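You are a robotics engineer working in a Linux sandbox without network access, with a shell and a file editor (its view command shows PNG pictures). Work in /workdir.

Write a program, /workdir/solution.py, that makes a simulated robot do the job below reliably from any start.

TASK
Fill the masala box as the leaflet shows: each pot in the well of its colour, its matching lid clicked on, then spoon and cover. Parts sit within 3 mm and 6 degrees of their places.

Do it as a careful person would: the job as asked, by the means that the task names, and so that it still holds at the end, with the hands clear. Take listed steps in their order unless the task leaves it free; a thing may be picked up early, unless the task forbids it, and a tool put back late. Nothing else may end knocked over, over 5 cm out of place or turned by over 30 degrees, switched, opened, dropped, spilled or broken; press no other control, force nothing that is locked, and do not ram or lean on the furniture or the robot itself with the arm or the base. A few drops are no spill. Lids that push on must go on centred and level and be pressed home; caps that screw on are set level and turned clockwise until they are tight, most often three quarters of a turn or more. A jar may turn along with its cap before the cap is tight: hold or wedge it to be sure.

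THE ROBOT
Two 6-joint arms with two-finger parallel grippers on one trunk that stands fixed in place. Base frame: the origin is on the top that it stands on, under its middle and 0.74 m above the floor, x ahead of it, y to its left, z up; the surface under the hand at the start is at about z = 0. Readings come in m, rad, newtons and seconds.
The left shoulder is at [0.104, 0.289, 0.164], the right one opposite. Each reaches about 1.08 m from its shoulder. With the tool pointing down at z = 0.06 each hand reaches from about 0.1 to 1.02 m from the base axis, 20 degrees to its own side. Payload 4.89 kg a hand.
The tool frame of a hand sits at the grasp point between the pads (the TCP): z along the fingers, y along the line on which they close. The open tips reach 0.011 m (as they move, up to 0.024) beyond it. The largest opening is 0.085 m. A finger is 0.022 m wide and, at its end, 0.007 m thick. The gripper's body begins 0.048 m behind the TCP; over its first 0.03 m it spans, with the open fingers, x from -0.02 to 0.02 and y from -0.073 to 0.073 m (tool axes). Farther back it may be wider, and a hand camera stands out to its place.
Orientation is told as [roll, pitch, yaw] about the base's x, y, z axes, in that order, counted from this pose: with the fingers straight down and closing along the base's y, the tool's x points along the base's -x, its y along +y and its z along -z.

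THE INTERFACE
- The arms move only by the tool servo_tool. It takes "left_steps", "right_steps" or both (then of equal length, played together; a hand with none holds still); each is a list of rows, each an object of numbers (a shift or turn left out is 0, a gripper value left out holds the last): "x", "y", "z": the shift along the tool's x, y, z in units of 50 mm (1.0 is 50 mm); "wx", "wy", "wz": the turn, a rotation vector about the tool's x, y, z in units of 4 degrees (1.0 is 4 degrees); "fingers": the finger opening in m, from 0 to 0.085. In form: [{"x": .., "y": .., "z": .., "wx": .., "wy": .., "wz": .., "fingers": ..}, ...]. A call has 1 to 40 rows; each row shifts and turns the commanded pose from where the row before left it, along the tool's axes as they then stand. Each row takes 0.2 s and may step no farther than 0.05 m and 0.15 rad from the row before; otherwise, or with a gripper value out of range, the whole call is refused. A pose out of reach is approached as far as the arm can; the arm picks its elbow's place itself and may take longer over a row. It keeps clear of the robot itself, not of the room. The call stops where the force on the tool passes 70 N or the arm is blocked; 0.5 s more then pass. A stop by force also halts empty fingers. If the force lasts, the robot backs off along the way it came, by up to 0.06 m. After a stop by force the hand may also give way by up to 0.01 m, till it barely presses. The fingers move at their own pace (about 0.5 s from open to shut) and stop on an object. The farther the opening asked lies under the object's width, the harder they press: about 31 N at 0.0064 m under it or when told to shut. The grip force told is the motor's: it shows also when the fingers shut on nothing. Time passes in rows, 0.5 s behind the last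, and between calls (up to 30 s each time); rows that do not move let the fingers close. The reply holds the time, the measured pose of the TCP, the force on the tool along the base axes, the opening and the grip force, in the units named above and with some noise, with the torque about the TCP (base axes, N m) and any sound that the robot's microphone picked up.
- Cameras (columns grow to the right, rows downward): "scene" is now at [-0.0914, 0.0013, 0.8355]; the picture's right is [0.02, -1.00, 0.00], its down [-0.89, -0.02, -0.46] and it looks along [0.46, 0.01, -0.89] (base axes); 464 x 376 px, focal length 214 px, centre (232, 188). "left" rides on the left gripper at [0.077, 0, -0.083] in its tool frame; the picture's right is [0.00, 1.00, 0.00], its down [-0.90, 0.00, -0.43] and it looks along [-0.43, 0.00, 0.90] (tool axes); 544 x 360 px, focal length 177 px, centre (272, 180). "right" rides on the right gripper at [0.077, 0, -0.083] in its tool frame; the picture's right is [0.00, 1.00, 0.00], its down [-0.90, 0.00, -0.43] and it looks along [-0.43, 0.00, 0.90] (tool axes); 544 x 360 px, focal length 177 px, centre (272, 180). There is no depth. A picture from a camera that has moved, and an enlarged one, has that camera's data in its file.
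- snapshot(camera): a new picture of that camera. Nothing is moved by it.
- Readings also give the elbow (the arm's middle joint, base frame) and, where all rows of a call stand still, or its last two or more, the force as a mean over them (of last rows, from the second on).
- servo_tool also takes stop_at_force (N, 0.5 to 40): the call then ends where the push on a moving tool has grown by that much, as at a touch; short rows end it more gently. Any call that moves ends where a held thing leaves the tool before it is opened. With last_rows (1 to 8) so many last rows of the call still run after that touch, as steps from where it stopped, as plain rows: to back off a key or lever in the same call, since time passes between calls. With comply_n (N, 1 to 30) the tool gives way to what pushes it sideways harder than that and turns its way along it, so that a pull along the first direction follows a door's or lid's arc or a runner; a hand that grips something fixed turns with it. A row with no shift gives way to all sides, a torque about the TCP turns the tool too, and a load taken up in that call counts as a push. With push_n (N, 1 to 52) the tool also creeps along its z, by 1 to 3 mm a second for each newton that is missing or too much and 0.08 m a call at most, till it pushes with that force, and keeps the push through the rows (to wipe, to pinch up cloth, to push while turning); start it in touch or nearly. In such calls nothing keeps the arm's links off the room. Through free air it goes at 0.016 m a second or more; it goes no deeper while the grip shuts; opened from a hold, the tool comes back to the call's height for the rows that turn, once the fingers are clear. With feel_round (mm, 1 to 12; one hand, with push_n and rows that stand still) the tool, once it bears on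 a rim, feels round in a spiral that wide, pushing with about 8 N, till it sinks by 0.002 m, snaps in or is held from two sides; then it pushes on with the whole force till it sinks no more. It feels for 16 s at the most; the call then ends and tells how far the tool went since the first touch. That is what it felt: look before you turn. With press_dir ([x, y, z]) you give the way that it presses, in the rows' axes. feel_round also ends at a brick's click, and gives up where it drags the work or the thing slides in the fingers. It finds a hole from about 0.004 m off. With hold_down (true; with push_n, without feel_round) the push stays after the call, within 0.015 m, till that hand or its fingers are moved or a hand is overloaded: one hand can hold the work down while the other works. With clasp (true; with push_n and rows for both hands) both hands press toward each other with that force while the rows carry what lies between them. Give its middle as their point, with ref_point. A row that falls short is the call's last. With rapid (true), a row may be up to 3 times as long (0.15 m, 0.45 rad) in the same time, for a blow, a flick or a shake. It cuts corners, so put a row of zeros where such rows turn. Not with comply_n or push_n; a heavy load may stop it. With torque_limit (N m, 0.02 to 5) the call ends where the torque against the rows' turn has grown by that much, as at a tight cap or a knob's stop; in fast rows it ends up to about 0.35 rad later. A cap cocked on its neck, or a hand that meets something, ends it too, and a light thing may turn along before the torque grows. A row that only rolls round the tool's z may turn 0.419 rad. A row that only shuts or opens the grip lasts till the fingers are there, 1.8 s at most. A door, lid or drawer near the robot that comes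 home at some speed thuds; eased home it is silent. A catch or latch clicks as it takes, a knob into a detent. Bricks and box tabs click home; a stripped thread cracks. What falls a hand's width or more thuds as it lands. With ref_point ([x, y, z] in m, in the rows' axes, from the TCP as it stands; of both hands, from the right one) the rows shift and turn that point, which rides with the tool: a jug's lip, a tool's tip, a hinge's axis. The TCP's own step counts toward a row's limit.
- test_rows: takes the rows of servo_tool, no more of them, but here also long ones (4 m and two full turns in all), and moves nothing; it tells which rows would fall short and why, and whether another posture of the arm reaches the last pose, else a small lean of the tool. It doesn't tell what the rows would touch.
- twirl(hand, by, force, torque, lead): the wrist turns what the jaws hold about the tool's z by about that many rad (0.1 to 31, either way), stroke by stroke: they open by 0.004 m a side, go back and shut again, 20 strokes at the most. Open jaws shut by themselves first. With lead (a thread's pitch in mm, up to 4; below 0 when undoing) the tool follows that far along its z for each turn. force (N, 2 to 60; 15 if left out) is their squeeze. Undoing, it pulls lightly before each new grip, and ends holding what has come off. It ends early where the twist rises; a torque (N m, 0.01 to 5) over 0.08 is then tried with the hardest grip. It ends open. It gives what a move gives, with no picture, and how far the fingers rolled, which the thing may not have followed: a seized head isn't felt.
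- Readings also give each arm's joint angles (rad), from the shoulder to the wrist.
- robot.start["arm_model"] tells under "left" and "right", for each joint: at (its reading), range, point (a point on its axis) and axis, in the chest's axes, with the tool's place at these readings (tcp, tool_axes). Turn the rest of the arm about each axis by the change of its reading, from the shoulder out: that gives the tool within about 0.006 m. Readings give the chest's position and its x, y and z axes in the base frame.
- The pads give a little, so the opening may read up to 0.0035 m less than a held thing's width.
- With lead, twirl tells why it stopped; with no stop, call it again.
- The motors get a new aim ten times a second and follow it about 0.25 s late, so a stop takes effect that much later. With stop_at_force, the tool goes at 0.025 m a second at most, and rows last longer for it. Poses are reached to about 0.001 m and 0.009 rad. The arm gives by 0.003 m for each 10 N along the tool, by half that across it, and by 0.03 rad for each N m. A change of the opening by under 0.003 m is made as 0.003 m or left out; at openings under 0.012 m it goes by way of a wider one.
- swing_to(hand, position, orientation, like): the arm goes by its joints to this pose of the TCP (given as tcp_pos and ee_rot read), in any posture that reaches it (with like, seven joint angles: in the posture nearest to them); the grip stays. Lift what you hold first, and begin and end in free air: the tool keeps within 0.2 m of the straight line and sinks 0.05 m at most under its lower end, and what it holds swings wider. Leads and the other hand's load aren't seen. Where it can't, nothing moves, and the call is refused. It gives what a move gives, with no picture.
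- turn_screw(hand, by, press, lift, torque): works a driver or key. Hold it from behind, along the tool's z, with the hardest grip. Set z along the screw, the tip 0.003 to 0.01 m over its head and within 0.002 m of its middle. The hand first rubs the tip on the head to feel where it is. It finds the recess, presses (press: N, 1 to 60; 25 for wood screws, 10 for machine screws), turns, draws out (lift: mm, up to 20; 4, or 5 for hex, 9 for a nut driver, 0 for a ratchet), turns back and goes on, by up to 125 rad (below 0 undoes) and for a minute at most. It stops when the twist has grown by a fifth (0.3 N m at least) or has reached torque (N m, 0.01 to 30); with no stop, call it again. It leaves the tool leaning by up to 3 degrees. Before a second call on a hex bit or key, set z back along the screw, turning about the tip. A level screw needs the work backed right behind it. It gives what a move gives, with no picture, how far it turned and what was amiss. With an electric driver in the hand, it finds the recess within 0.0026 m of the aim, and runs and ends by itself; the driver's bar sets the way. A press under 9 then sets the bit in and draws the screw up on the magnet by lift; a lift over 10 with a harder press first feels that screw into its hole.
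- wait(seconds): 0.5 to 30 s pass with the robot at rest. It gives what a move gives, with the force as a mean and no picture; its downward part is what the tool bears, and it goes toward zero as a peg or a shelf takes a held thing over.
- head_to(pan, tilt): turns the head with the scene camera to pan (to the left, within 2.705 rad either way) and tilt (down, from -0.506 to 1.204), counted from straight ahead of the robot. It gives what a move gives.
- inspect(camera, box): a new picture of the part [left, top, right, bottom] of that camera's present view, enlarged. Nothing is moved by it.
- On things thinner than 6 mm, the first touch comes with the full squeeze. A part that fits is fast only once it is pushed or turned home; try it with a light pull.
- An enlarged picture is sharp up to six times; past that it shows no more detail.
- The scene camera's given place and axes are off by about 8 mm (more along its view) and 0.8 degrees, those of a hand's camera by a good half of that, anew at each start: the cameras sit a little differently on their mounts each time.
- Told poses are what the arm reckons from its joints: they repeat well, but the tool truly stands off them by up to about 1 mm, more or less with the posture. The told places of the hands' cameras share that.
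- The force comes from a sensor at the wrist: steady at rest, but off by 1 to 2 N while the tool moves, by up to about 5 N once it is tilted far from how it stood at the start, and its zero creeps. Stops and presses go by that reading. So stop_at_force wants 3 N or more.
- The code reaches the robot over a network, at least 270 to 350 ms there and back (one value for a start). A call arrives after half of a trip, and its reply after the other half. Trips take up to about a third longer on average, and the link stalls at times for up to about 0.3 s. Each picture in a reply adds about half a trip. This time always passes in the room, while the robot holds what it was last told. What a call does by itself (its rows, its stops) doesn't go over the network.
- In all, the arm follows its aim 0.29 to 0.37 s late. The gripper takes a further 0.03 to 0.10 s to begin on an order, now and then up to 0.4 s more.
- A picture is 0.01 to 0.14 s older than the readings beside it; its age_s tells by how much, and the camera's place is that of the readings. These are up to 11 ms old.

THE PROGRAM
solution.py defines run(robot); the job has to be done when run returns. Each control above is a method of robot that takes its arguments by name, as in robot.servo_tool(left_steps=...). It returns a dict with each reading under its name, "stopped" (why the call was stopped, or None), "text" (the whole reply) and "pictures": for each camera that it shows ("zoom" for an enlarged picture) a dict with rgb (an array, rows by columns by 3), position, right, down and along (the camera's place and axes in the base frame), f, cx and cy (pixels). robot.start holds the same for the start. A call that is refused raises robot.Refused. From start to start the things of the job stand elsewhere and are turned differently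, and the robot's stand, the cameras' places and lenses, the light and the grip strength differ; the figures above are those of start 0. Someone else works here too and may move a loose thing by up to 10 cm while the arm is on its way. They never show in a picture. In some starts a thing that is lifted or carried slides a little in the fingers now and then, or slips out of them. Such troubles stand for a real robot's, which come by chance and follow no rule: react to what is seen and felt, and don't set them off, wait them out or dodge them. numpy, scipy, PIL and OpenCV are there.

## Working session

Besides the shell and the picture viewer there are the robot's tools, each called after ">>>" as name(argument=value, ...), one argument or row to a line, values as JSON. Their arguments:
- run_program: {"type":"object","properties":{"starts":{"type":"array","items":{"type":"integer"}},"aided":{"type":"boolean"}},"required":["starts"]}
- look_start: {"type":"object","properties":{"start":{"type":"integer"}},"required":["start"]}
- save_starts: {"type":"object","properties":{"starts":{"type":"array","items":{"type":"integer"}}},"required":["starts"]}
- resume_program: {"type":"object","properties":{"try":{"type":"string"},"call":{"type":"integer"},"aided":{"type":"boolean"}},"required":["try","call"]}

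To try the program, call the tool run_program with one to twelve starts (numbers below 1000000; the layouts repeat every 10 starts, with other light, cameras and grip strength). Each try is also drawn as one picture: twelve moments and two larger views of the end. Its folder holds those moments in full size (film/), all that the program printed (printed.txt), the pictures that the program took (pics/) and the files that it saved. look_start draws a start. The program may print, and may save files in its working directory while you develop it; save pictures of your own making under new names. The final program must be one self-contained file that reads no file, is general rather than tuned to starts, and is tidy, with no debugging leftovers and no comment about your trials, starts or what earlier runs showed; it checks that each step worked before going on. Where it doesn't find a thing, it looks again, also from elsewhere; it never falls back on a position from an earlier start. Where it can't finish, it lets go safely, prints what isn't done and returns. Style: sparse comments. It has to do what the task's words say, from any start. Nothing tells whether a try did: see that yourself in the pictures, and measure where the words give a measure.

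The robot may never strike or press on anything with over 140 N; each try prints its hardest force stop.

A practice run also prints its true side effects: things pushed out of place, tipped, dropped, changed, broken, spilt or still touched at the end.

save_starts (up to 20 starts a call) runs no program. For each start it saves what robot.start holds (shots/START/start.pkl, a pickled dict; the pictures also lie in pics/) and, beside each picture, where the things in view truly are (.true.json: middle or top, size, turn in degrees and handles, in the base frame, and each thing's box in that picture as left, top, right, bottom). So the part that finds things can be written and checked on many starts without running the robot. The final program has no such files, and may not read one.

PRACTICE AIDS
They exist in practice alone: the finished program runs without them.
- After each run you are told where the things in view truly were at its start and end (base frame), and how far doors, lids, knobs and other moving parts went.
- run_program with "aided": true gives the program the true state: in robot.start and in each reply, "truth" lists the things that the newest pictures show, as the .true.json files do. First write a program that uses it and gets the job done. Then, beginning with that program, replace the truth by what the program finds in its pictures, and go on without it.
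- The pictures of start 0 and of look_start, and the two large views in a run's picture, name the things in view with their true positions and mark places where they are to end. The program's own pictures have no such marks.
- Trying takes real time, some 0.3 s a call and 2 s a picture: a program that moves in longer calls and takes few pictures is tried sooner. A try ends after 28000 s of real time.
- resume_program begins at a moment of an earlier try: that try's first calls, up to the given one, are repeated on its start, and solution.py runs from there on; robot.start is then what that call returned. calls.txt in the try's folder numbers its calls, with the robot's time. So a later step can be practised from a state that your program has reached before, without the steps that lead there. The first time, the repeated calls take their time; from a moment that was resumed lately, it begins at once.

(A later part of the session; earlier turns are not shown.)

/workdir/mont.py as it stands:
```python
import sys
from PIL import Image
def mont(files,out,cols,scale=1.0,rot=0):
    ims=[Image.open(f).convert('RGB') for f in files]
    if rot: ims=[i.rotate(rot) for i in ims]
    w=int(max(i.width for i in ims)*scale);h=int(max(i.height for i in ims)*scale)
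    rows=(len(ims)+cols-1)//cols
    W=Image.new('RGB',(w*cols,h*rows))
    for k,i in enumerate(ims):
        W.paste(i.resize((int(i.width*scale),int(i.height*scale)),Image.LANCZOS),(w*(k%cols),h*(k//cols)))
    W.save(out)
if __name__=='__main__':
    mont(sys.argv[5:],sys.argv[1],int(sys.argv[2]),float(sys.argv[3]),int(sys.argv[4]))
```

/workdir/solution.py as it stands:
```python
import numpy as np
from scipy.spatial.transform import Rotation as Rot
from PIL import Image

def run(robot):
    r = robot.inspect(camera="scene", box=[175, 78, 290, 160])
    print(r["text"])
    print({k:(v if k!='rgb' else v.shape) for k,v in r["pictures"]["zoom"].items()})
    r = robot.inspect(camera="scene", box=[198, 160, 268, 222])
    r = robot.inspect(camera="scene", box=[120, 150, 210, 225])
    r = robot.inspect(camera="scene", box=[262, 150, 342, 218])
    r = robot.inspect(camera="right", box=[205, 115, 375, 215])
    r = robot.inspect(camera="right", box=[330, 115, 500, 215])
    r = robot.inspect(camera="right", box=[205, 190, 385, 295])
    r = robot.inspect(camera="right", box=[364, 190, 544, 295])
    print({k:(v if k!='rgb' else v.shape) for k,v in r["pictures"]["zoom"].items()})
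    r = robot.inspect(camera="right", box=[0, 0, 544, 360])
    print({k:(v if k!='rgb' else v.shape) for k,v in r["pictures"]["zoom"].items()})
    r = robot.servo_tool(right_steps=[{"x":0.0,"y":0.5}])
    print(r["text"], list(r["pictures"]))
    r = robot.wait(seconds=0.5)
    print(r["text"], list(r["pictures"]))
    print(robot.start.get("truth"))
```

View /workdir/v/a.png

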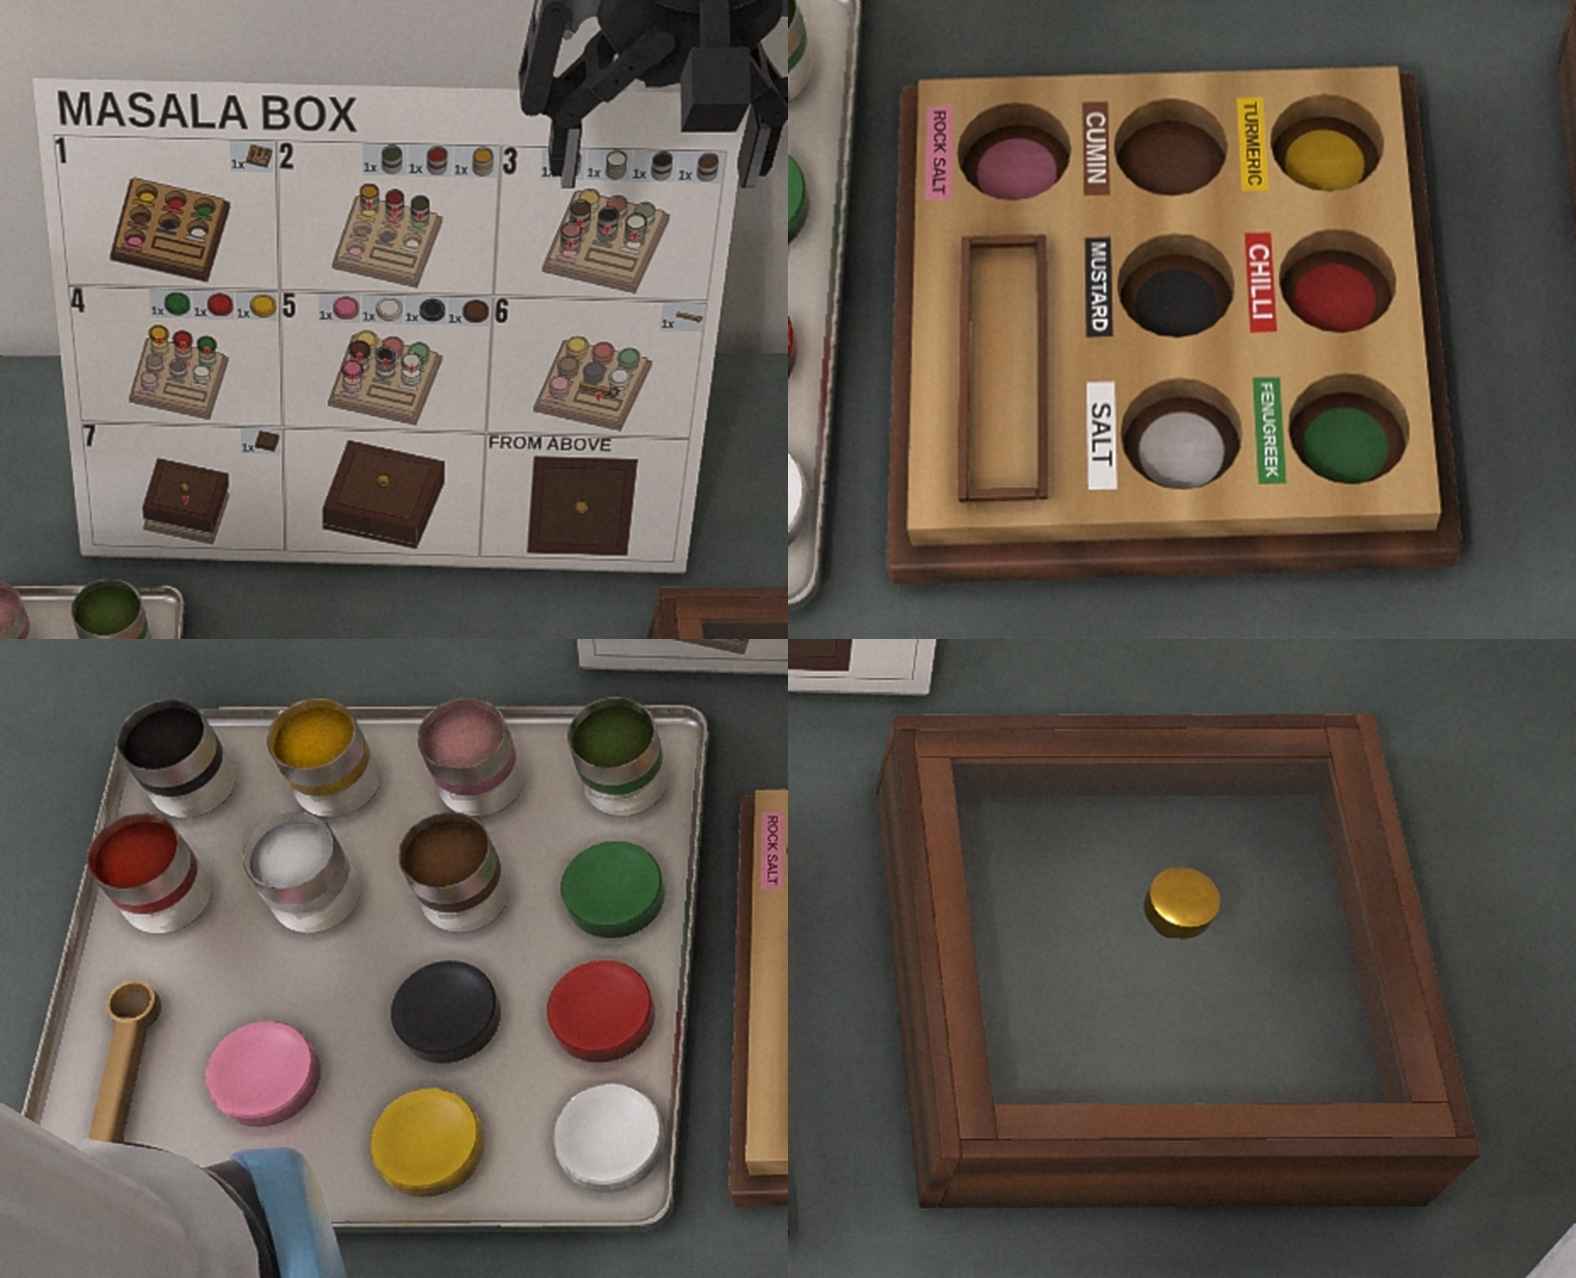

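View /workdir/v/b.png

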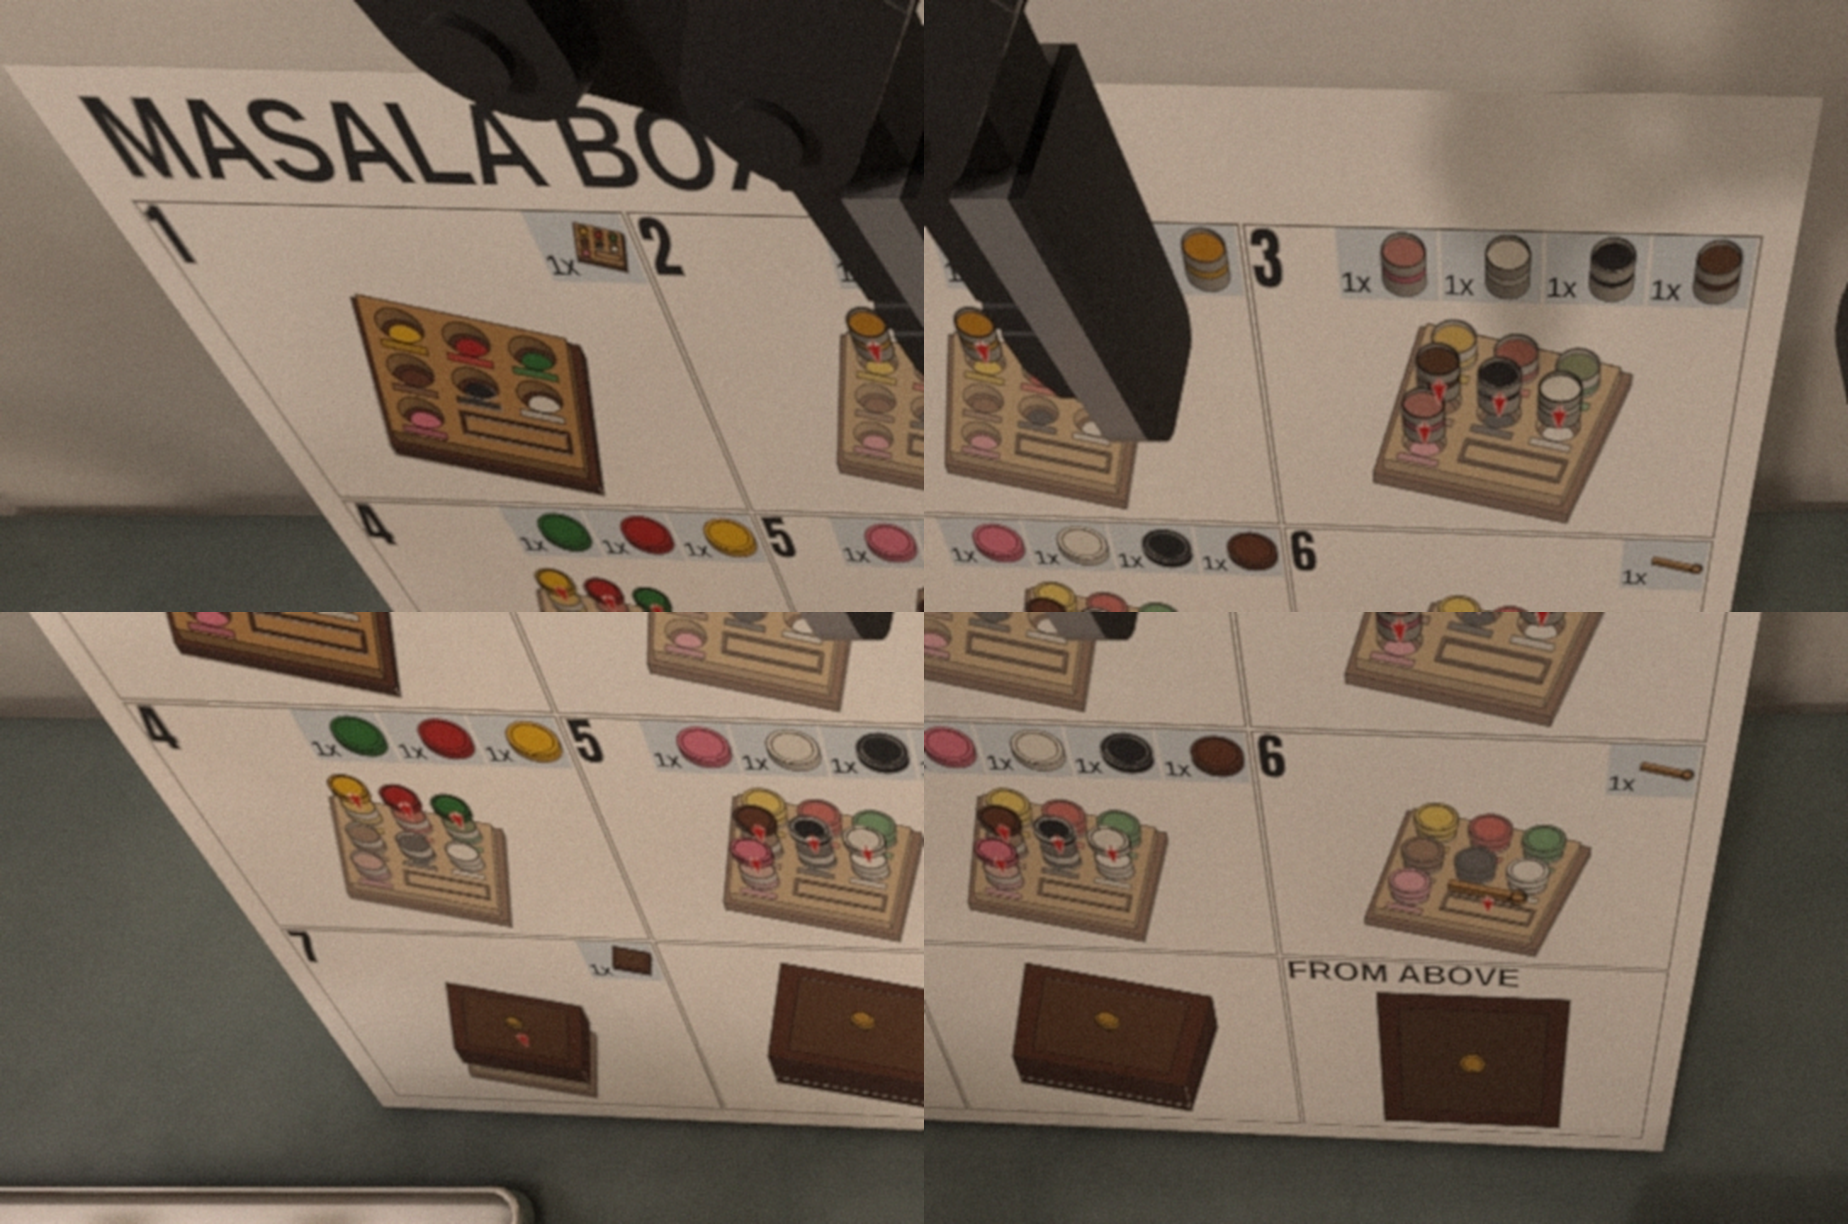

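View /workdir/runs/003_start0/film.png

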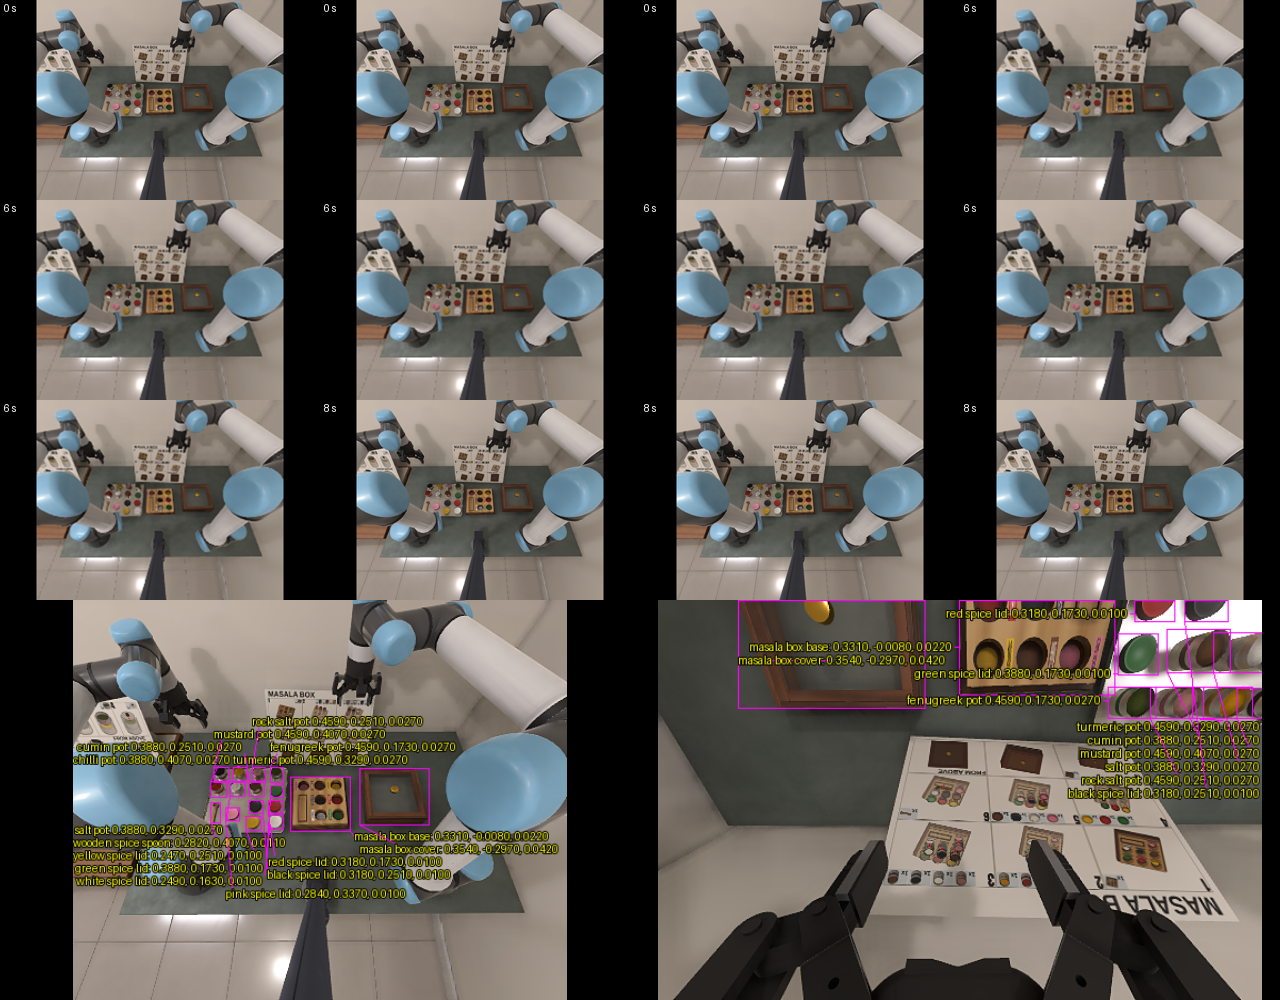

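```bash
cd /workdir; mkdir -p dev; cat > dev/base.py <<'EOF'
import pickle
import numpy as np
from scipy.spatial.transform import Rotation as Rot

DOWN = np.diag([-1.0, 1.0, -1.0])

def down(yaw):
    return Rot.from_euler("z", yaw).as_matrix() @ DOWN

class Bot:
    def __init__(s, robot):
        s.r = robot; s.last = robot.start; s.n = 0; s.log = []
    def call(s, name, **k):
        s.last = getattr(s.r, name)(**k); s.n += 1
        return s.last
    def pose(s, h):
        return np.array(s.last[h + "_tcp_pos"]), Rot.from_euler("xyz", s.last[h + "_ee_rot"]).as_matrix() @ DOWN
    def rows(s, h, way, step=0.04, turn=0.13, fingers=None):
        p, R = s.pose(h); out = []
        for q, Q in way:
            q = np.array(q, float)
            w = Rot.from_matrix(R.T @ Q).as_rotvec()
            n = max(1, int(np.ceil(max(np.linalg.norm(q - p) / step, np.linalg.norm(w) / turn))))
            d = (q - p) / n
            for i in range(n):
                t = R.T @ d / 0.05; a = np.degrees(w / n) / 4
                row = dict(x=t[0], y=t[1], z=t[2], wx=a[0], wy=a[1], wz=a[2])
                if fingers is not None: row["fingers"] = fingers
                out.append({k: float(v) for k, v in row.items()})
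                R = R @ Rot.from_rotvec(w / n).as_matrix()
            p = q
        return out
    def move(s, h, *way, step=0.04, turn=0.13, fingers=None, **k):
        rows = s.rows(h, way, step, turn, fingers)
        for i in range(0, len(rows), 40):
            r = s.call("servo_tool", **{h + "_steps": rows[i:i + 40]}, **k)
            if r["stopped"]: break
        p, R = s.pose(h)
        print(s.n, "move", h, np.round(way[-1][0], 4), "err mm", np.round((p - way[-1][0]) * 1e3, 1), "rot", np.round(Rot.from_matrix(R @ way[-1][1].T).as_rotvec(), 3), "F", r[h + "_wrist_force"], "gap", r[h + "_finger_gap"], r[h + "_grasp_force"], "stopped", r["stopped"], "t", r["time_s"])
        return r
    def grip(s, h, w, n=1):
        r = s.call("servo_tool", **{h + "_steps": [{"fingers": w}] * n})
        print(s.n, "grip", w, r[h + "_finger_gap"], r[h + "_grasp_force"], r[h + "_wrist_force"], r["stopped"], r["time_s"])
        return r
    def snap(s, cam, box=None, tag=""):
        r = s.call("snapshot", camera=cam) if box is None else s.call("inspect", camera=cam, box=[int(round(b)) for b in box])
        pic = r["pictures"][cam if box is None else "zoom"]
        s.log.append(dict(cam=cam, box=box, tag=tag, pic=pic, n=s.n, read={k: v for k, v in r.items() if k not in ("pictures", "text")}))
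        return pic
    def zoom(s, cam, P, size, tag="", ref=None):
        if ref is None:
            p, R = s.pose(cam)
            c = R @ np.array([0.077, 0, -0.083]) + p
            ax = np.array([R @ v for v in ([0, 1, 0], [-0.902, 0, -0.431], [-0.431, 0, 0.902])]); f, cx, cy, W, H = 177.4, 272, 180, 544, 360
        else:
            c = ref["position"]; ax = np.array([ref["right"], ref["down"], ref["along"]]); f, cx, cy = ref["f"], ref["cx"], ref["cy"]; H, W = ref["rgb"].shape[:2]
        v = ax @ (np.array(P) - c)
        u = np.array([cx, cy]) + f * v[:2] / v[2]; hh = f * size / 2 / v[2]; hw = hh * W / H
        return s.snap(cam, [max(0, u[0] - hw), max(0, u[1] - hh), min(W, u[0] + hw), min(H, u[1] + hh)], tag)
    def truth(s):
        return {t["name"]: t for t in s.last.get("truth", [])}
    def save(s):
        pickle.dump(s.log, open("log.pkl", "wb"))
EOF
cat > dev/e1.py <<'EOF'

def run(robot):
    b = Bot(robot)
    T = b.truth()
    B = np.array(T["masala box base"]["centre"]); B[2] = 0.04
    b.move("right", ([0.45, -0.45, 0.33], down(0)))
    for yaw, z in [(0, 0.16), (-1.2, 0.16), (-2.4, 0.16), (0.9, 0.16), (0, 0.10)]:
        c = B[:2] + 0.02 * np.array([np.cos(yaw), np.sin(yaw)])
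        b.move("left", ([c[0], c[1], z], down(yaw)))
        print(b.last["text"].split("left_joint")[1][:200])
        b.snap("left", tag="box")
        b.zoom("left", B, 0.3, tag="boxz")
    b.zoom("left", B, 0.08, tag="well")
    b.zoom("left", B + [-0.03, 0.07, 0], 0.13, tag="slot")
    b.move("left", ([0.36, 0.27, 0.2], down(0)))
    b.snap("left", tag="tray")
    b.move("left", ([0.388, 0.329, 0.085], down(0)))
    b.snap("left", tag="tray")
    b.zoom("left", [0.388, 0.329, 0.03], 0.08, tag="pot")
    b.zoom("left", [0.284, 0.337, 0.01], 0.08, tag="lid")
    b.zoom("left", [0.282, 0.407, 0.01], 0.13, tag="spoon")
    b.move("left", ([0.2, 0.8, 0.3], down(1.2)))
    print(b.last["text"])
    sc = b.snap("scene")
    print(b.truth().keys(), b.truth().get("brown spice lid"))
    b.save()
EOF
cat dev/base.py dev/e1.py > solution.py
```

```text
(no output)
```

>>> run_program(
  starts=[0],
  aided=true,
)

```text
start 0: the program crashed; ended at 7 s after 3 calls; force stops 0; side effects: none; picture: runs/004_start0/film.png
truly, at the start (base frame, m): masala box base middle [0.331, -0.008, 0.022], turned -178.0 degrees; turmeric pot middle [0.459, 0.329, 0.027], turned -90.0 degrees; chilli pot middle [0.388, 0.407, 0.027], turned -90.0 degrees; fenugreek pot middle [0.459, 0.173, 0.027], turned -90.0 degrees; cumin pot middle [0.388, 0.251, 0.027], turned -90.0 degrees; mustard pot middle [0.459, 0.407, 0.027], turned -90.0 degrees; salt pot middle [0.388, 0.329, 0.027], turned -90.0 degrees; rock salt pot middle [0.459, 0.251, 0.027], turned -90.0 degrees; wooden spice spoon middle [0.282, 0.407, 0.011], turned 0.0 degrees; masala box cover middle [0.354, -0.297, 0.042], turned -90.0 degrees; yellow spice lid middle [0.247, 0.251, 0.01], turned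 90.0 degrees; red spice lid middle [0.318, 0.173, 0.01], turned 90.0 degrees; green spice lid middle [0.388, 0.173, 0.01], turned 90.0 degrees; black spice lid middle [0.318, 0.251, 0.01], turned 90.0 degrees; white spice lid middle [0.249, 0.163, 0.01], turned -84.0 degrees; pink spice lid middle [0.284, 0.337, 0.01], turned -117.0 degrees
truly, at the end (base frame, m): masala box base middle [0.331, -0.008, 0.022], turned -178.0 degrees; turmeric pot middle [0.459, 0.329, 0.027], turned -90.0 degrees; chilli pot middle [0.388, 0.407, 0.027], turned -90.0 degrees; fenugreek pot middle [0.459, 0.173, 0.027], turned -90.0 degrees; cumin pot middle [0.388, 0.251, 0.027], turned -90.0 degrees; mustard pot middle [0.459, 0.407, 0.027], turned -90.0 degrees; salt pot middle [0.388, 0.329, 0.027], turned -90.0 degrees; rock salt pot middle [0.459, 0.251, 0.027], turned -90.0 degrees; wooden spice spoon middle [0.282, 0.407, 0.011], turned 0.0 degrees; masala box cover middle [0.354, -0.297, 0.042], turned -90.0 degrees; yellow spice lid middle [0.247, 0.251, 0.01], turned 90.0 degrees; red spice lid middle [0.318, 0.173, 0.01], turned 90.0 degrees; green spice lid middle [0.388, 0.173, 0.01], turned 90.0 degrees; brown spice lid middle [0.141, 0.294, 0.006], turned 97.0 degrees; black spice lid middle [0.318, 0.251, 0.01], turned 90.0 degrees; white spice lid middle [0.249, 0.163, 0.01], turned -84.0 degrees
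1 move right [ 0.45 -0.45  0.33] err mm [-0.2 -0.1  0. ] rot [ 0.003 -0.002  0.   ] F [0.4, 0.2, 0.0] gap 0.0852 0.0 stopped None t 2.5
2 move left [ 0.351 -0.008  0.16 ] err mm [-1.   0.7 -0.1] rot [0.004 0.    0.   ] F [0.1, 0.6, 0.2] gap 0.0852 0.1 stopped None t 5.8
 angles: [0.714, 0.126, 0.0, 1.934, 2.056, 1.574, 0.714]
left_elbow: [0.0949, 0.38, 0.586]
right_tcp_pos: [0.4501, -0.4501, 0.33]
right_ee_rot: [0.0, 0.0, 0.0]
right_wrist_force: [0.2, 0.4, -0.4]
righ
Traceback (most recent call last):
  File "solution.py", line 75, in run
    b.zoom("left", B, 0.3, tag="boxz")
    ~~~~~~^^^^^^^^^^^^^^^^^^^^^^^^^^^^
  File "solution.py", line 52, in zoom
    p, R = s.pose(cam)
           ~~~~~~^^^^^
  File "solution.py", line 17, in pose
    return np.array(s.last[h + "_tcp_pos"]), Rot.from_euler("xyz", s.last[h + "_ee_rot"]).as_matrix() @ DOWN
                    ~~~~~~^^^^^^^^^^^^^^^^
KeyError: 'left_tcp_pos'
```

```bash
cd /workdir; sed -i 's/s.last = getattr(s.r, name)(\*\*k); s.n += 1/s.last = {**s.last, **getattr(s.r, name)(**k)}; s.n += 1/' dev/base.py; cat dev/base.py dev/e1.py > solution.py
```

```text
(no output)
```

>>> run_program(
  starts=[0],
  aided=true,
)

```text
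start 0: the program ran to its end; ended at 31 s after 27 calls; force stops 0; side effects: none; picture: runs/005_start0/film.png
truly, at the start (base frame, m): masala box base middle [0.331, -0.008, 0.022], turned -178.0 degrees; turmeric pot middle [0.459, 0.329, 0.027], turned -90.0 degrees; chilli pot middle [0.388, 0.407, 0.027], turned -90.0 degrees; fenugreek pot middle [0.459, 0.173, 0.027], turned -90.0 degrees; cumin pot middle [0.388, 0.251, 0.027], turned -90.0 degrees; mustard pot middle [0.459, 0.407, 0.027], turned -90.0 degrees; salt pot middle [0.388, 0.329, 0.027], turned -90.0 degrees; rock salt pot middle [0.459, 0.251, 0.027], turned -90.0 degrees; wooden spice spoon middle [0.282, 0.407, 0.011], turned 0.0 degrees; masala box cover middle [0.354, -0.297, 0.042], turned -90.0 degrees; yellow spice lid middle [0.247, 0.251, 0.01], turned 90.0 degrees; red spice lid middle [0.318, 0.173, 0.01], turned 90.0 degrees; green spice lid middle [0.388, 0.173, 0.01], turned 90.0 degrees; black spice lid middle [0.318, 0.251, 0.01], turned 90.0 degrees; white spice lid middle [0.249, 0.163, 0.01], turned -84.0 degrees; pink spice lid middle [0.284, 0.337, 0.01], turned -117.0 degrees
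truly, at the end (base frame, m): masala box base middle [0.331, -0.008, 0.022], turned -178.0 degrees; turmeric pot middle [0.459, 0.329, 0.027], turned -90.0 degrees; chilli pot middle [0.388, 0.407, 0.027], turned -90.0 degrees; fenugreek pot middle [0.459, 0.173, 0.027], turned -90.0 degrees; cumin pot middle [0.388, 0.251, 0.027], turned -90.0 degrees; mustard pot middle [0.459, 0.407, 0.027], turned -90.0 degrees; salt pot middle [0.388, 0.329, 0.027], turned -90.0 degrees; rock salt pot middle [0.459, 0.251, 0.027], turned -90.0 degrees; wooden spice spoon middle [0.282, 0.407, 0.011], turned 0.0 degrees; masala box cover middle [0.354, -0.297, 0.042], turned -90.0 degrees; yellow spice lid middle [0.247, 0.251, 0.01], turned 90.0 degrees; red spice lid middle [0.318, 0.173, 0.01], turned 90.0 degrees; green spice lid middle [0.388, 0.173, 0.01], turned 90.0 degrees; brown spice lid middle [0.141, 0.294, 0.006], turned 97.0 degrees; black spice lid middle [0.318, 0.251, 0.01], turned 90.0 degrees; white spice lid middle [0.249, 0.163, 0.01], turned -84.0 degrees
-0.2]

11 move left [0.3434 0.0077 0.16  ] err mm [-15.7 -16.3   0.3] rot [ 0.006 -0.007  1.575] F [-0.3, 0.0, 0.6] gap 0.0852 0.0 stopped None t 18.8
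 angles: [0.747, 0.101, 0.0, 1.957, 2.053, 1.578, -3.061]
left_elbow: [0.087, 0.385, 0.587]
left hand out of reach, approached as far as the arm can: row 12 (row 12: joint 6 at its end (1 is at the sh
14 move left [ 0.351 -0.008  0.1  ] err mm [-23.   -1.9  60.1] rot [ 0.003 -0.011  2.476] F [0.1, 0.1, 0.1] gap 0.0852 0.1 stopped None t 21.2
 angles: [0.749, 0.105, 0.0, 1.955, 2.053, 1.578, -3.058]
left_elbow: [0.0879, 0.385, 0.5871]
left hand out of reach, approached as far as the arm can: row 1 (row 1: joint 6 at its end (1 is at the sh
19 move left [0.36 0.27 0.2 ] err mm [ -33.  -279.9  -40. ] rot [-0.009 -0.016  2.468] F [0.0, 0.4, 0.4] gap 0.0852 0.1 stopped None t 24.6
21 move left [0.388 0.329 0.085] err mm [ -62.1 -337.7   75.4] rot [-0.008 -0.014  2.468] F [0.1, -0.1, 0.4] gap 0.0852 0.0 stopped None t 26.4
26 move left [0.2 0.8 0.3] err mm [ 124.6 -806.2 -138.9] rot [ 0.008 -0.019  1.268] F [0.5, -0.2, 0.2] gap 0.0852 0.0 stopped None t 29.9
time_s: 29.9
left_tcp_pos: [0.3246, -0.0062, 0.1611]
left_ee_rot: [-0.019, -0.003, 2.468]
left_wrist_force: [0.5, -0.2, 0.2]
left_moment: [0.03, 0.06, -0.02]
left_finger_gap: 0.0852
left_grasp_force: 0.0
left_joint angles: [0.754, 0.094, 0.0, 1.963, 2.053, 1.59, -3.061]
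left_elbow: [0.084, 0.3881, 0.587]
left hand out of reach, approached as far as the arm can: row 1 (row 1: joint 6 at its end (1 is at the shoulder); short by 0.037 m and 0.07 rad)
right_tcp_pos: [0.4501, -0.4497, 0.3301]
right_ee_rot: [0.0, 0.0, 0.0]
right_wrist_force: [0.3, 0.4, -0.4]
right_moment: [-0.05, 0.05, 0.0]
right_finger_gap: 0.0852
right_grasp_force: 0.1
right_joint angles: [-0.426, -0.298, 0.0, 1.864, 1.566, 1.571, -0.426]
right_elbow: [-0.0512, -0.3622, 0.5701]
left joints allow a turn about the tool's z of: [0.0, -6.109]
chest position: [-0.0001, -0.0, 0.1641]
chest axes: [[1.0, 0.0, 0.0], [0.0, 1.0, 0.0], [0.0, 0.0, 1.0]]
head pan, tilt: [0.019, 1.091]
dict_keys(['masala box base', 'turmeric pot', 'chilli pot', 'fenugreek pot', 'cumin pot', 'mustard pot', 'salt pot', 'rock salt pot', 'wooden spice spoon', 'masala box cover', 'yellow spice lid', 'red spice lid', 'green spice lid', 'brown spice lid', 'black spice lid', 'white spice lid']) {'name': 'brown spice lid', 'centre': [0.141, 0.294, 0.006], 'size': [0.053, 0.053, 0.012], 'yaw': 97.0, 'tilt': 0, 'foot_top_z': [0.0, 0.012]}
```

```bash
cd /workdir; R=$(ls -d runs/* | tail -1); grep -E '^[0-9]+ (move|grip)' $R/printed.txt; ls $R $R/pics | tr '\n' ' '
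```

```text
1 move right [ 0.45 -0.45  0.33] err mm [-0.2  0.2  0.2] rot [ 0.003 -0.002  0.   ] F [0.1, 0.2, 0.0] gap 0.0852 0.0 stopped None t 2.5
2 move left [ 0.351 -0.008  0.16 ] err mm [-0.9  0.7 -0.1] rot [0.004 0.    0.   ] F [0.2, 0.6, 0.2] gap 0.0852 0.1 stopped None t 5.8
5 move left [ 0.3382 -0.0266  0.16  ] err mm [ 0.4 -0.2  0.4] rot [-0.005 -0.001 -0.001] F [0.0, 0.7, 0.4] gap 0.0852 0.1 stopped None t 10.0
8 move left [ 0.3163 -0.0215  0.16  ] err mm [-0.1 -0.3  0.7] rot [-0.001  0.004  0.004] F [0.3, 0.1, 0.0] gap 0.0852 0.1 stopped None t 14.1
11 move left [0.3434 0.0077 0.16  ] err mm [-15.7 -16.3   0.3] rot [ 0.006 -0.007  1.575] F [-0.3, 0.0, 0.6] gap 0.0852 0.0 stopped None t 18.8
14 move left [ 0.351 -0.008  0.1  ] err mm [-23.   -1.9  60.1] rot [ 0.003 -0.011  2.476] F [0.1, 0.1, 0.1] gap 0.0852 0.1 stopped None t 21.2
19 move left [0.36 0.27 0.2 ] err mm [ -33.  -279.9  -40. ] rot [-0.009 -0.016  2.468] F [0.0, 0.4, 0.4] gap 0.0852 0.1 stopped None t 24.6
21 move left [0.388 0.329 0.085] err mm [ -62.1 -337.7   75.4] rot [-0.008 -0.014  2.468] F [0.1, -0.1, 0.4] gap 0.0852 0.0 stopped None t 26.4
26 move left [0.2 0.8 0.3] err mm [ 124.6 -806.2 -138.9] rot [ 0.008 -0.019  1.268] F [0.5, -0.2, 0.2] gap 0.0852 0.0 stopped None t 29.9
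runs/005_start0: calls.txt film film.png log.pkl pics printed.txt solution.py  runs/005_start0/pics: 000_left.json 000_left.png 000_right.json 000_right.png 000_scene.json 000_scene.png 004_left.json 004_left.png 005_zoom.json 005_zoom.png 007_left.json 007_left.png 008_zoom.json 008_zoom.png 011_left.json 011_left.png 012_zoom.json 012_zoom.png 015_left.json 015_left.png 016_zoom.json 016_zoom.png 018_left.json 018_left.png 019_zoom.json 019_zoom.png 020_zoom.json 020_zoom.png 021_zoom.json 021_zoom.png 024_left.json 024_left.png 026_left.json 026_left.png 027_zoom.json 027_zoom.png 028_zoom.json 028_zoom.png 029_zoom.json 029_zoom.png 032_scene.json 032_scene.png 
```

```bash
cd /workdir; P=runs/005_start0/pics; python3 mont.py v/a.png 2 1.6 0 $P/004_left.png $P/005_zoom.png $P/008_zoom.png $P/012_zoom.png $P/020_zoom.png $P/032_scene.png
```

```text
(no output)
```

View /workdir/v/a.png

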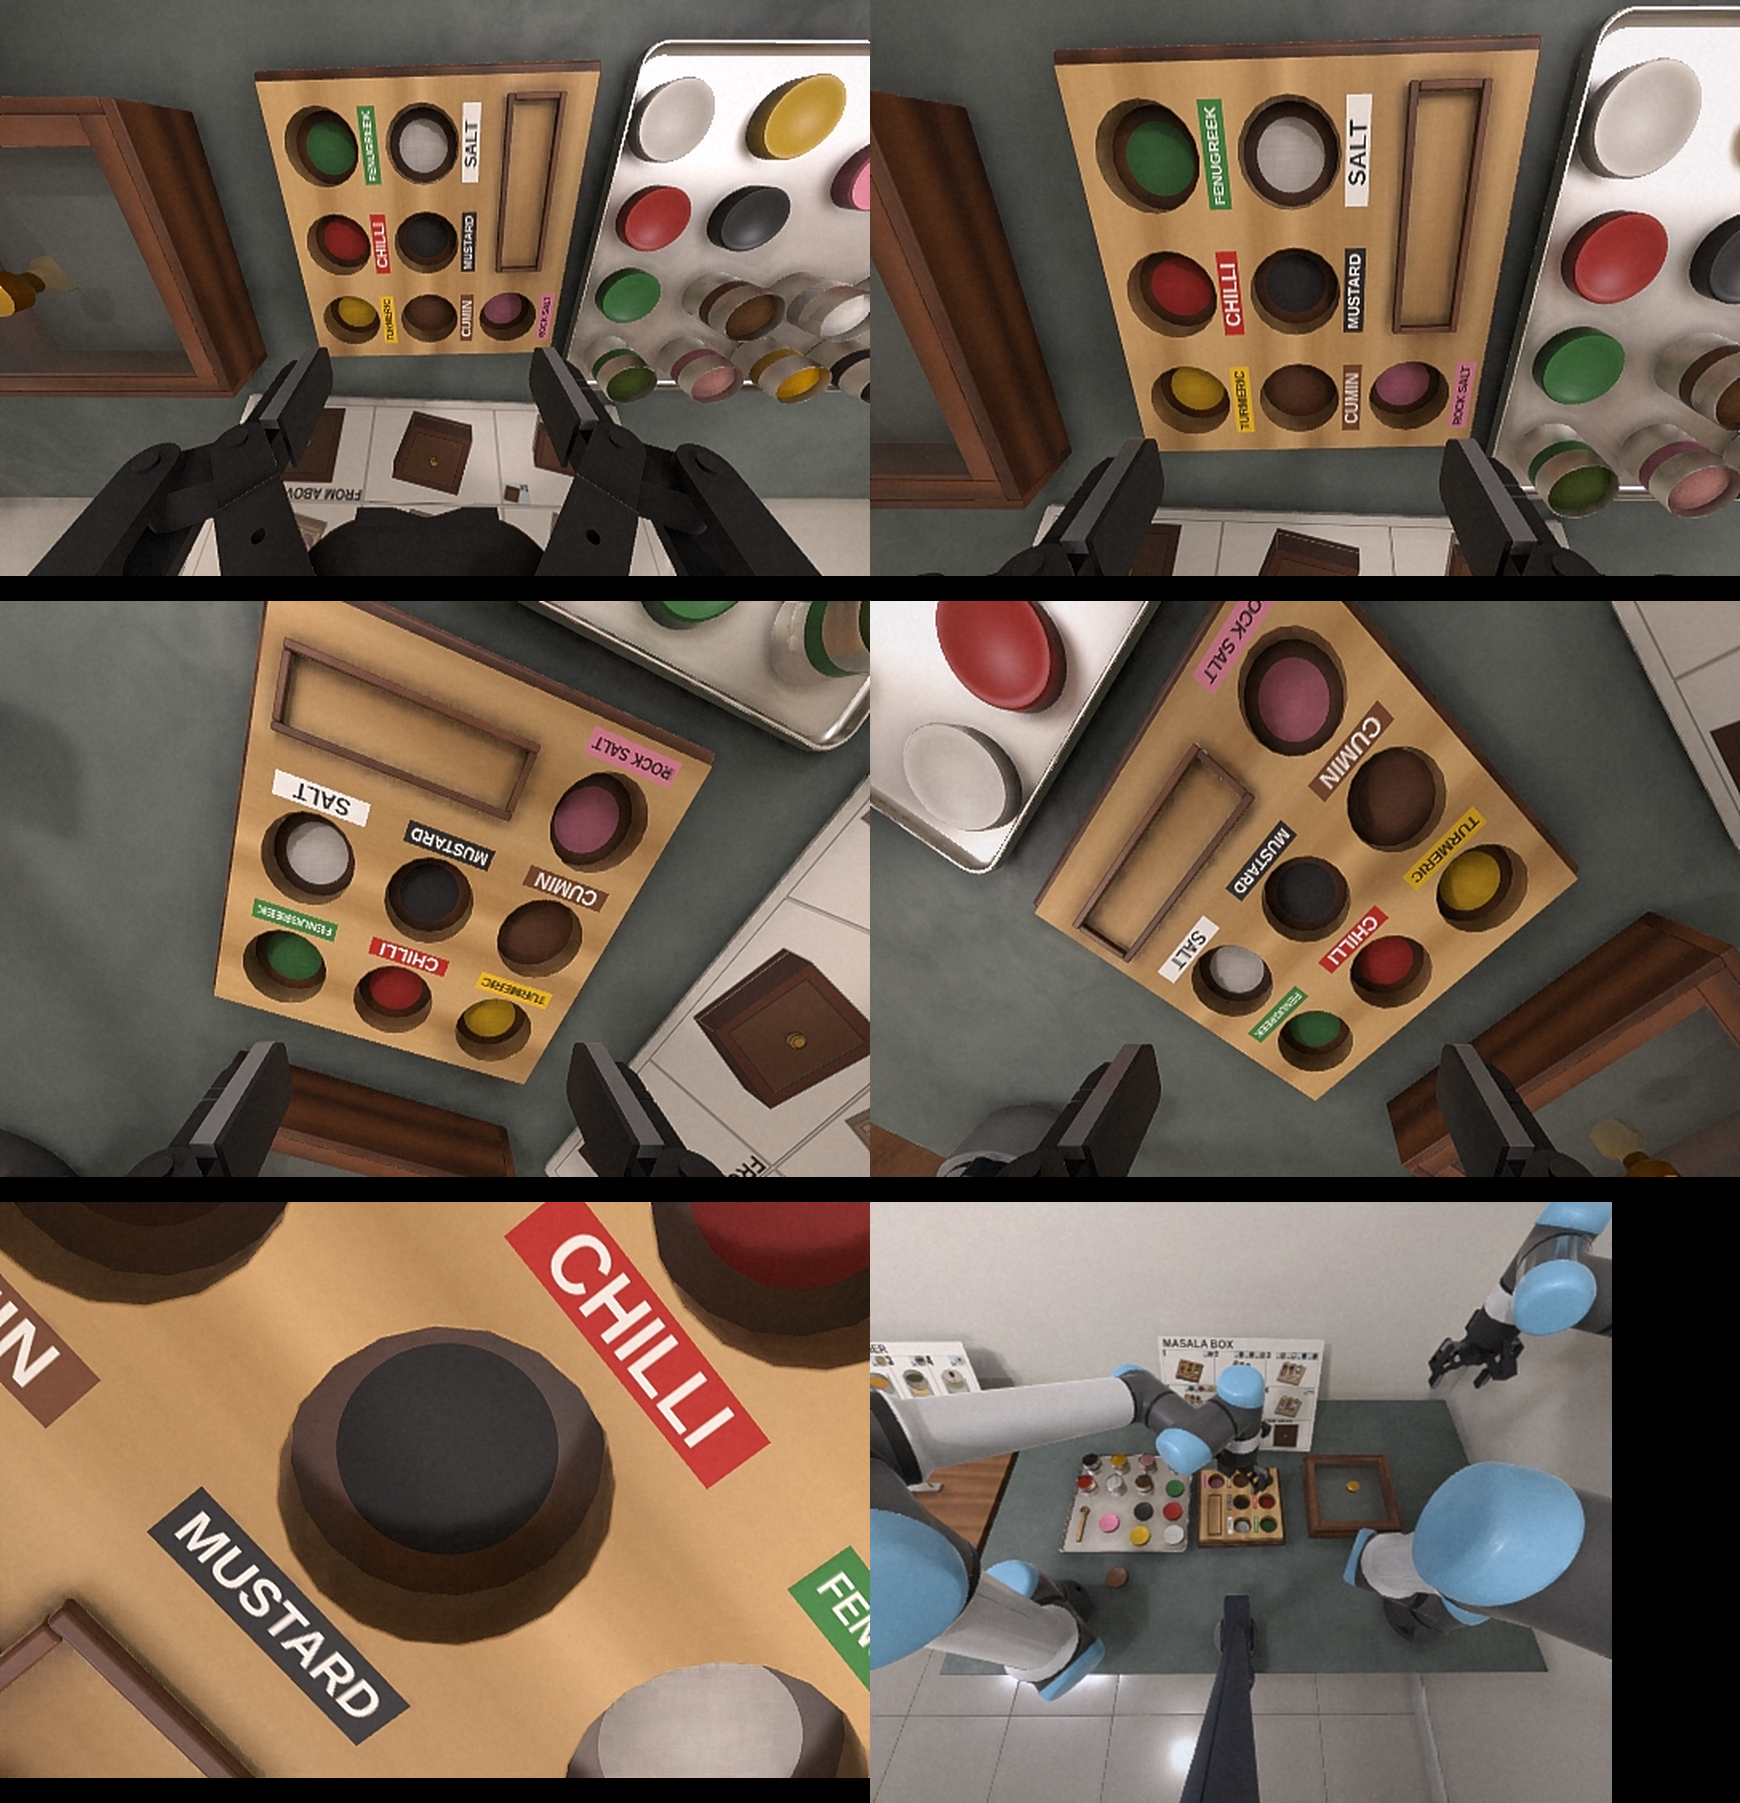

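```bash
cd /workdir; cat >> dev/base.py <<'EOF'
    def yaw(s, h):
        q = s.last[h + "_joint angles"]
        rough = (q[6] - q[0]) * (1 if h == "left" else -1)
        y = s.last[h + "_ee_rot"][2]
        return y + 2 * np.pi * np.round((rough - y) / (2 * np.pi))
    def go(s, h, P, yaw, fingers=None, **k):
        p, R = s.pose(h); y0 = s.yaw(h); P = np.array(P, float)
        F = np.array([0.06, 0.42 if h == "left" else -0.42])
        a, c = p[:2] - F, P[:2] - F
        r0, r1, a0, a1 = np.hypot(*a), np.hypot(*c), np.arctan2(a[1], a[0]), np.arctan2(c[1], c[0])
        L = np.linalg.norm([r1 - r0, max(r0, r1) * (a1 - a0), P[2] - p[2]])
        n = max(1, int(np.ceil(max(L / 0.04, abs(yaw - y0) / 0.13))))
        way = []
        for t in np.arange(1, n + 1) / n:
            r, an = r0 + (r1 - r0) * t, a0 + (a1 - a0) * t
            way.append(([F[0] + r * np.cos(an), F[1] + r * np.sin(an), p[2] + (P[2] - p[2]) * t], down(y0 + (yaw - y0) * t)))
        return s.move(h, *way, step=0.049, turn=0.149, fingers=fingers, **k)
EOF
cat > dev/e2.py <<'EOF'

def run(robot):
    b = Bot(robot)
    T = b.truth()
    def ahead(P, yaw, d, z): return [P[0] + d * np.cos(yaw), P[1] + d * np.sin(yaw), z]
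    B = np.array(T["masala box base"]["centre"]); B[2] = 0.04
    C = np.array(T["masala box cover"]["centre"]); C[2] = 0.06
    S = np.array(T["cumin pot"]["centre"]) + [-0.035, 0.04, 0]
    sc = robot.start["pictures"]["scene"]
    b.go("right", [0.42, -0.3, 0.5], 0)
    b.go("left", ahead(S, 0, 0.0, 0.3), 0)
    b.snap("scene", tag="s1")
    b.go("left", ahead(S, 0, 0.0, 0.22), 0)
    b.snap("left", tag="tray")
    b.go("left", ahead(S, -1.57, 0.0, 0.22), -1.57)
    b.snap("left", tag="tray")
    for yaw, z in [(-3.0, 0.2), (-1.5, 0.14), (0, 0.18)]:
        b.go("left", ahead(B, yaw, 0.02, z), yaw)
        b.snap("left", tag="box")
        b.zoom("left", B, 0.32, tag="boxz")
    b.go("left", ahead(B, 0, 0.02, 0.35), 0)
    b.snap("scene", tag="s2")
    b.zoom("scene", [0.2, 0.3, 0], 0.55, ref=sc, tag="s2z")
    T.update(b.truth())
    b.go("left", [0.3, 0.7, 0.35], 0.5)
    b.snap("scene", tag="s3")
    T.update(b.truth())
    b.zoom("scene", [0.25, 0.2, 0], 0.55, ref=sc, tag="s3z")
    b.zoom("scene", [0.25, -0.2, 0], 0.55, ref=sc, tag="s3z")
    for yaw, z in [(0, 0.25), (1.57, 0.2)]:
        b.go("right", ahead(C, yaw, 0.02, z), yaw)
        b.snap("right", tag="cover")
    for yaw, z in [(1.57, 0.2), (3.0, 0.2), (0, 0.16)]:
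        b.go("right", ahead(B, yaw, 0.02, z), yaw)
        b.snap("right", tag="box")
    b.snap("scene", tag="s4")
    b.log.append(T)
    b.save()
    print("\n" * 900, {k: (v["centre"], v["tilt"]) for k, v in T.items() if "brown" in k or "pink" in k})
EOF
cat dev/base.py dev/e2.py > solution.py
```

```text
(no output)
```

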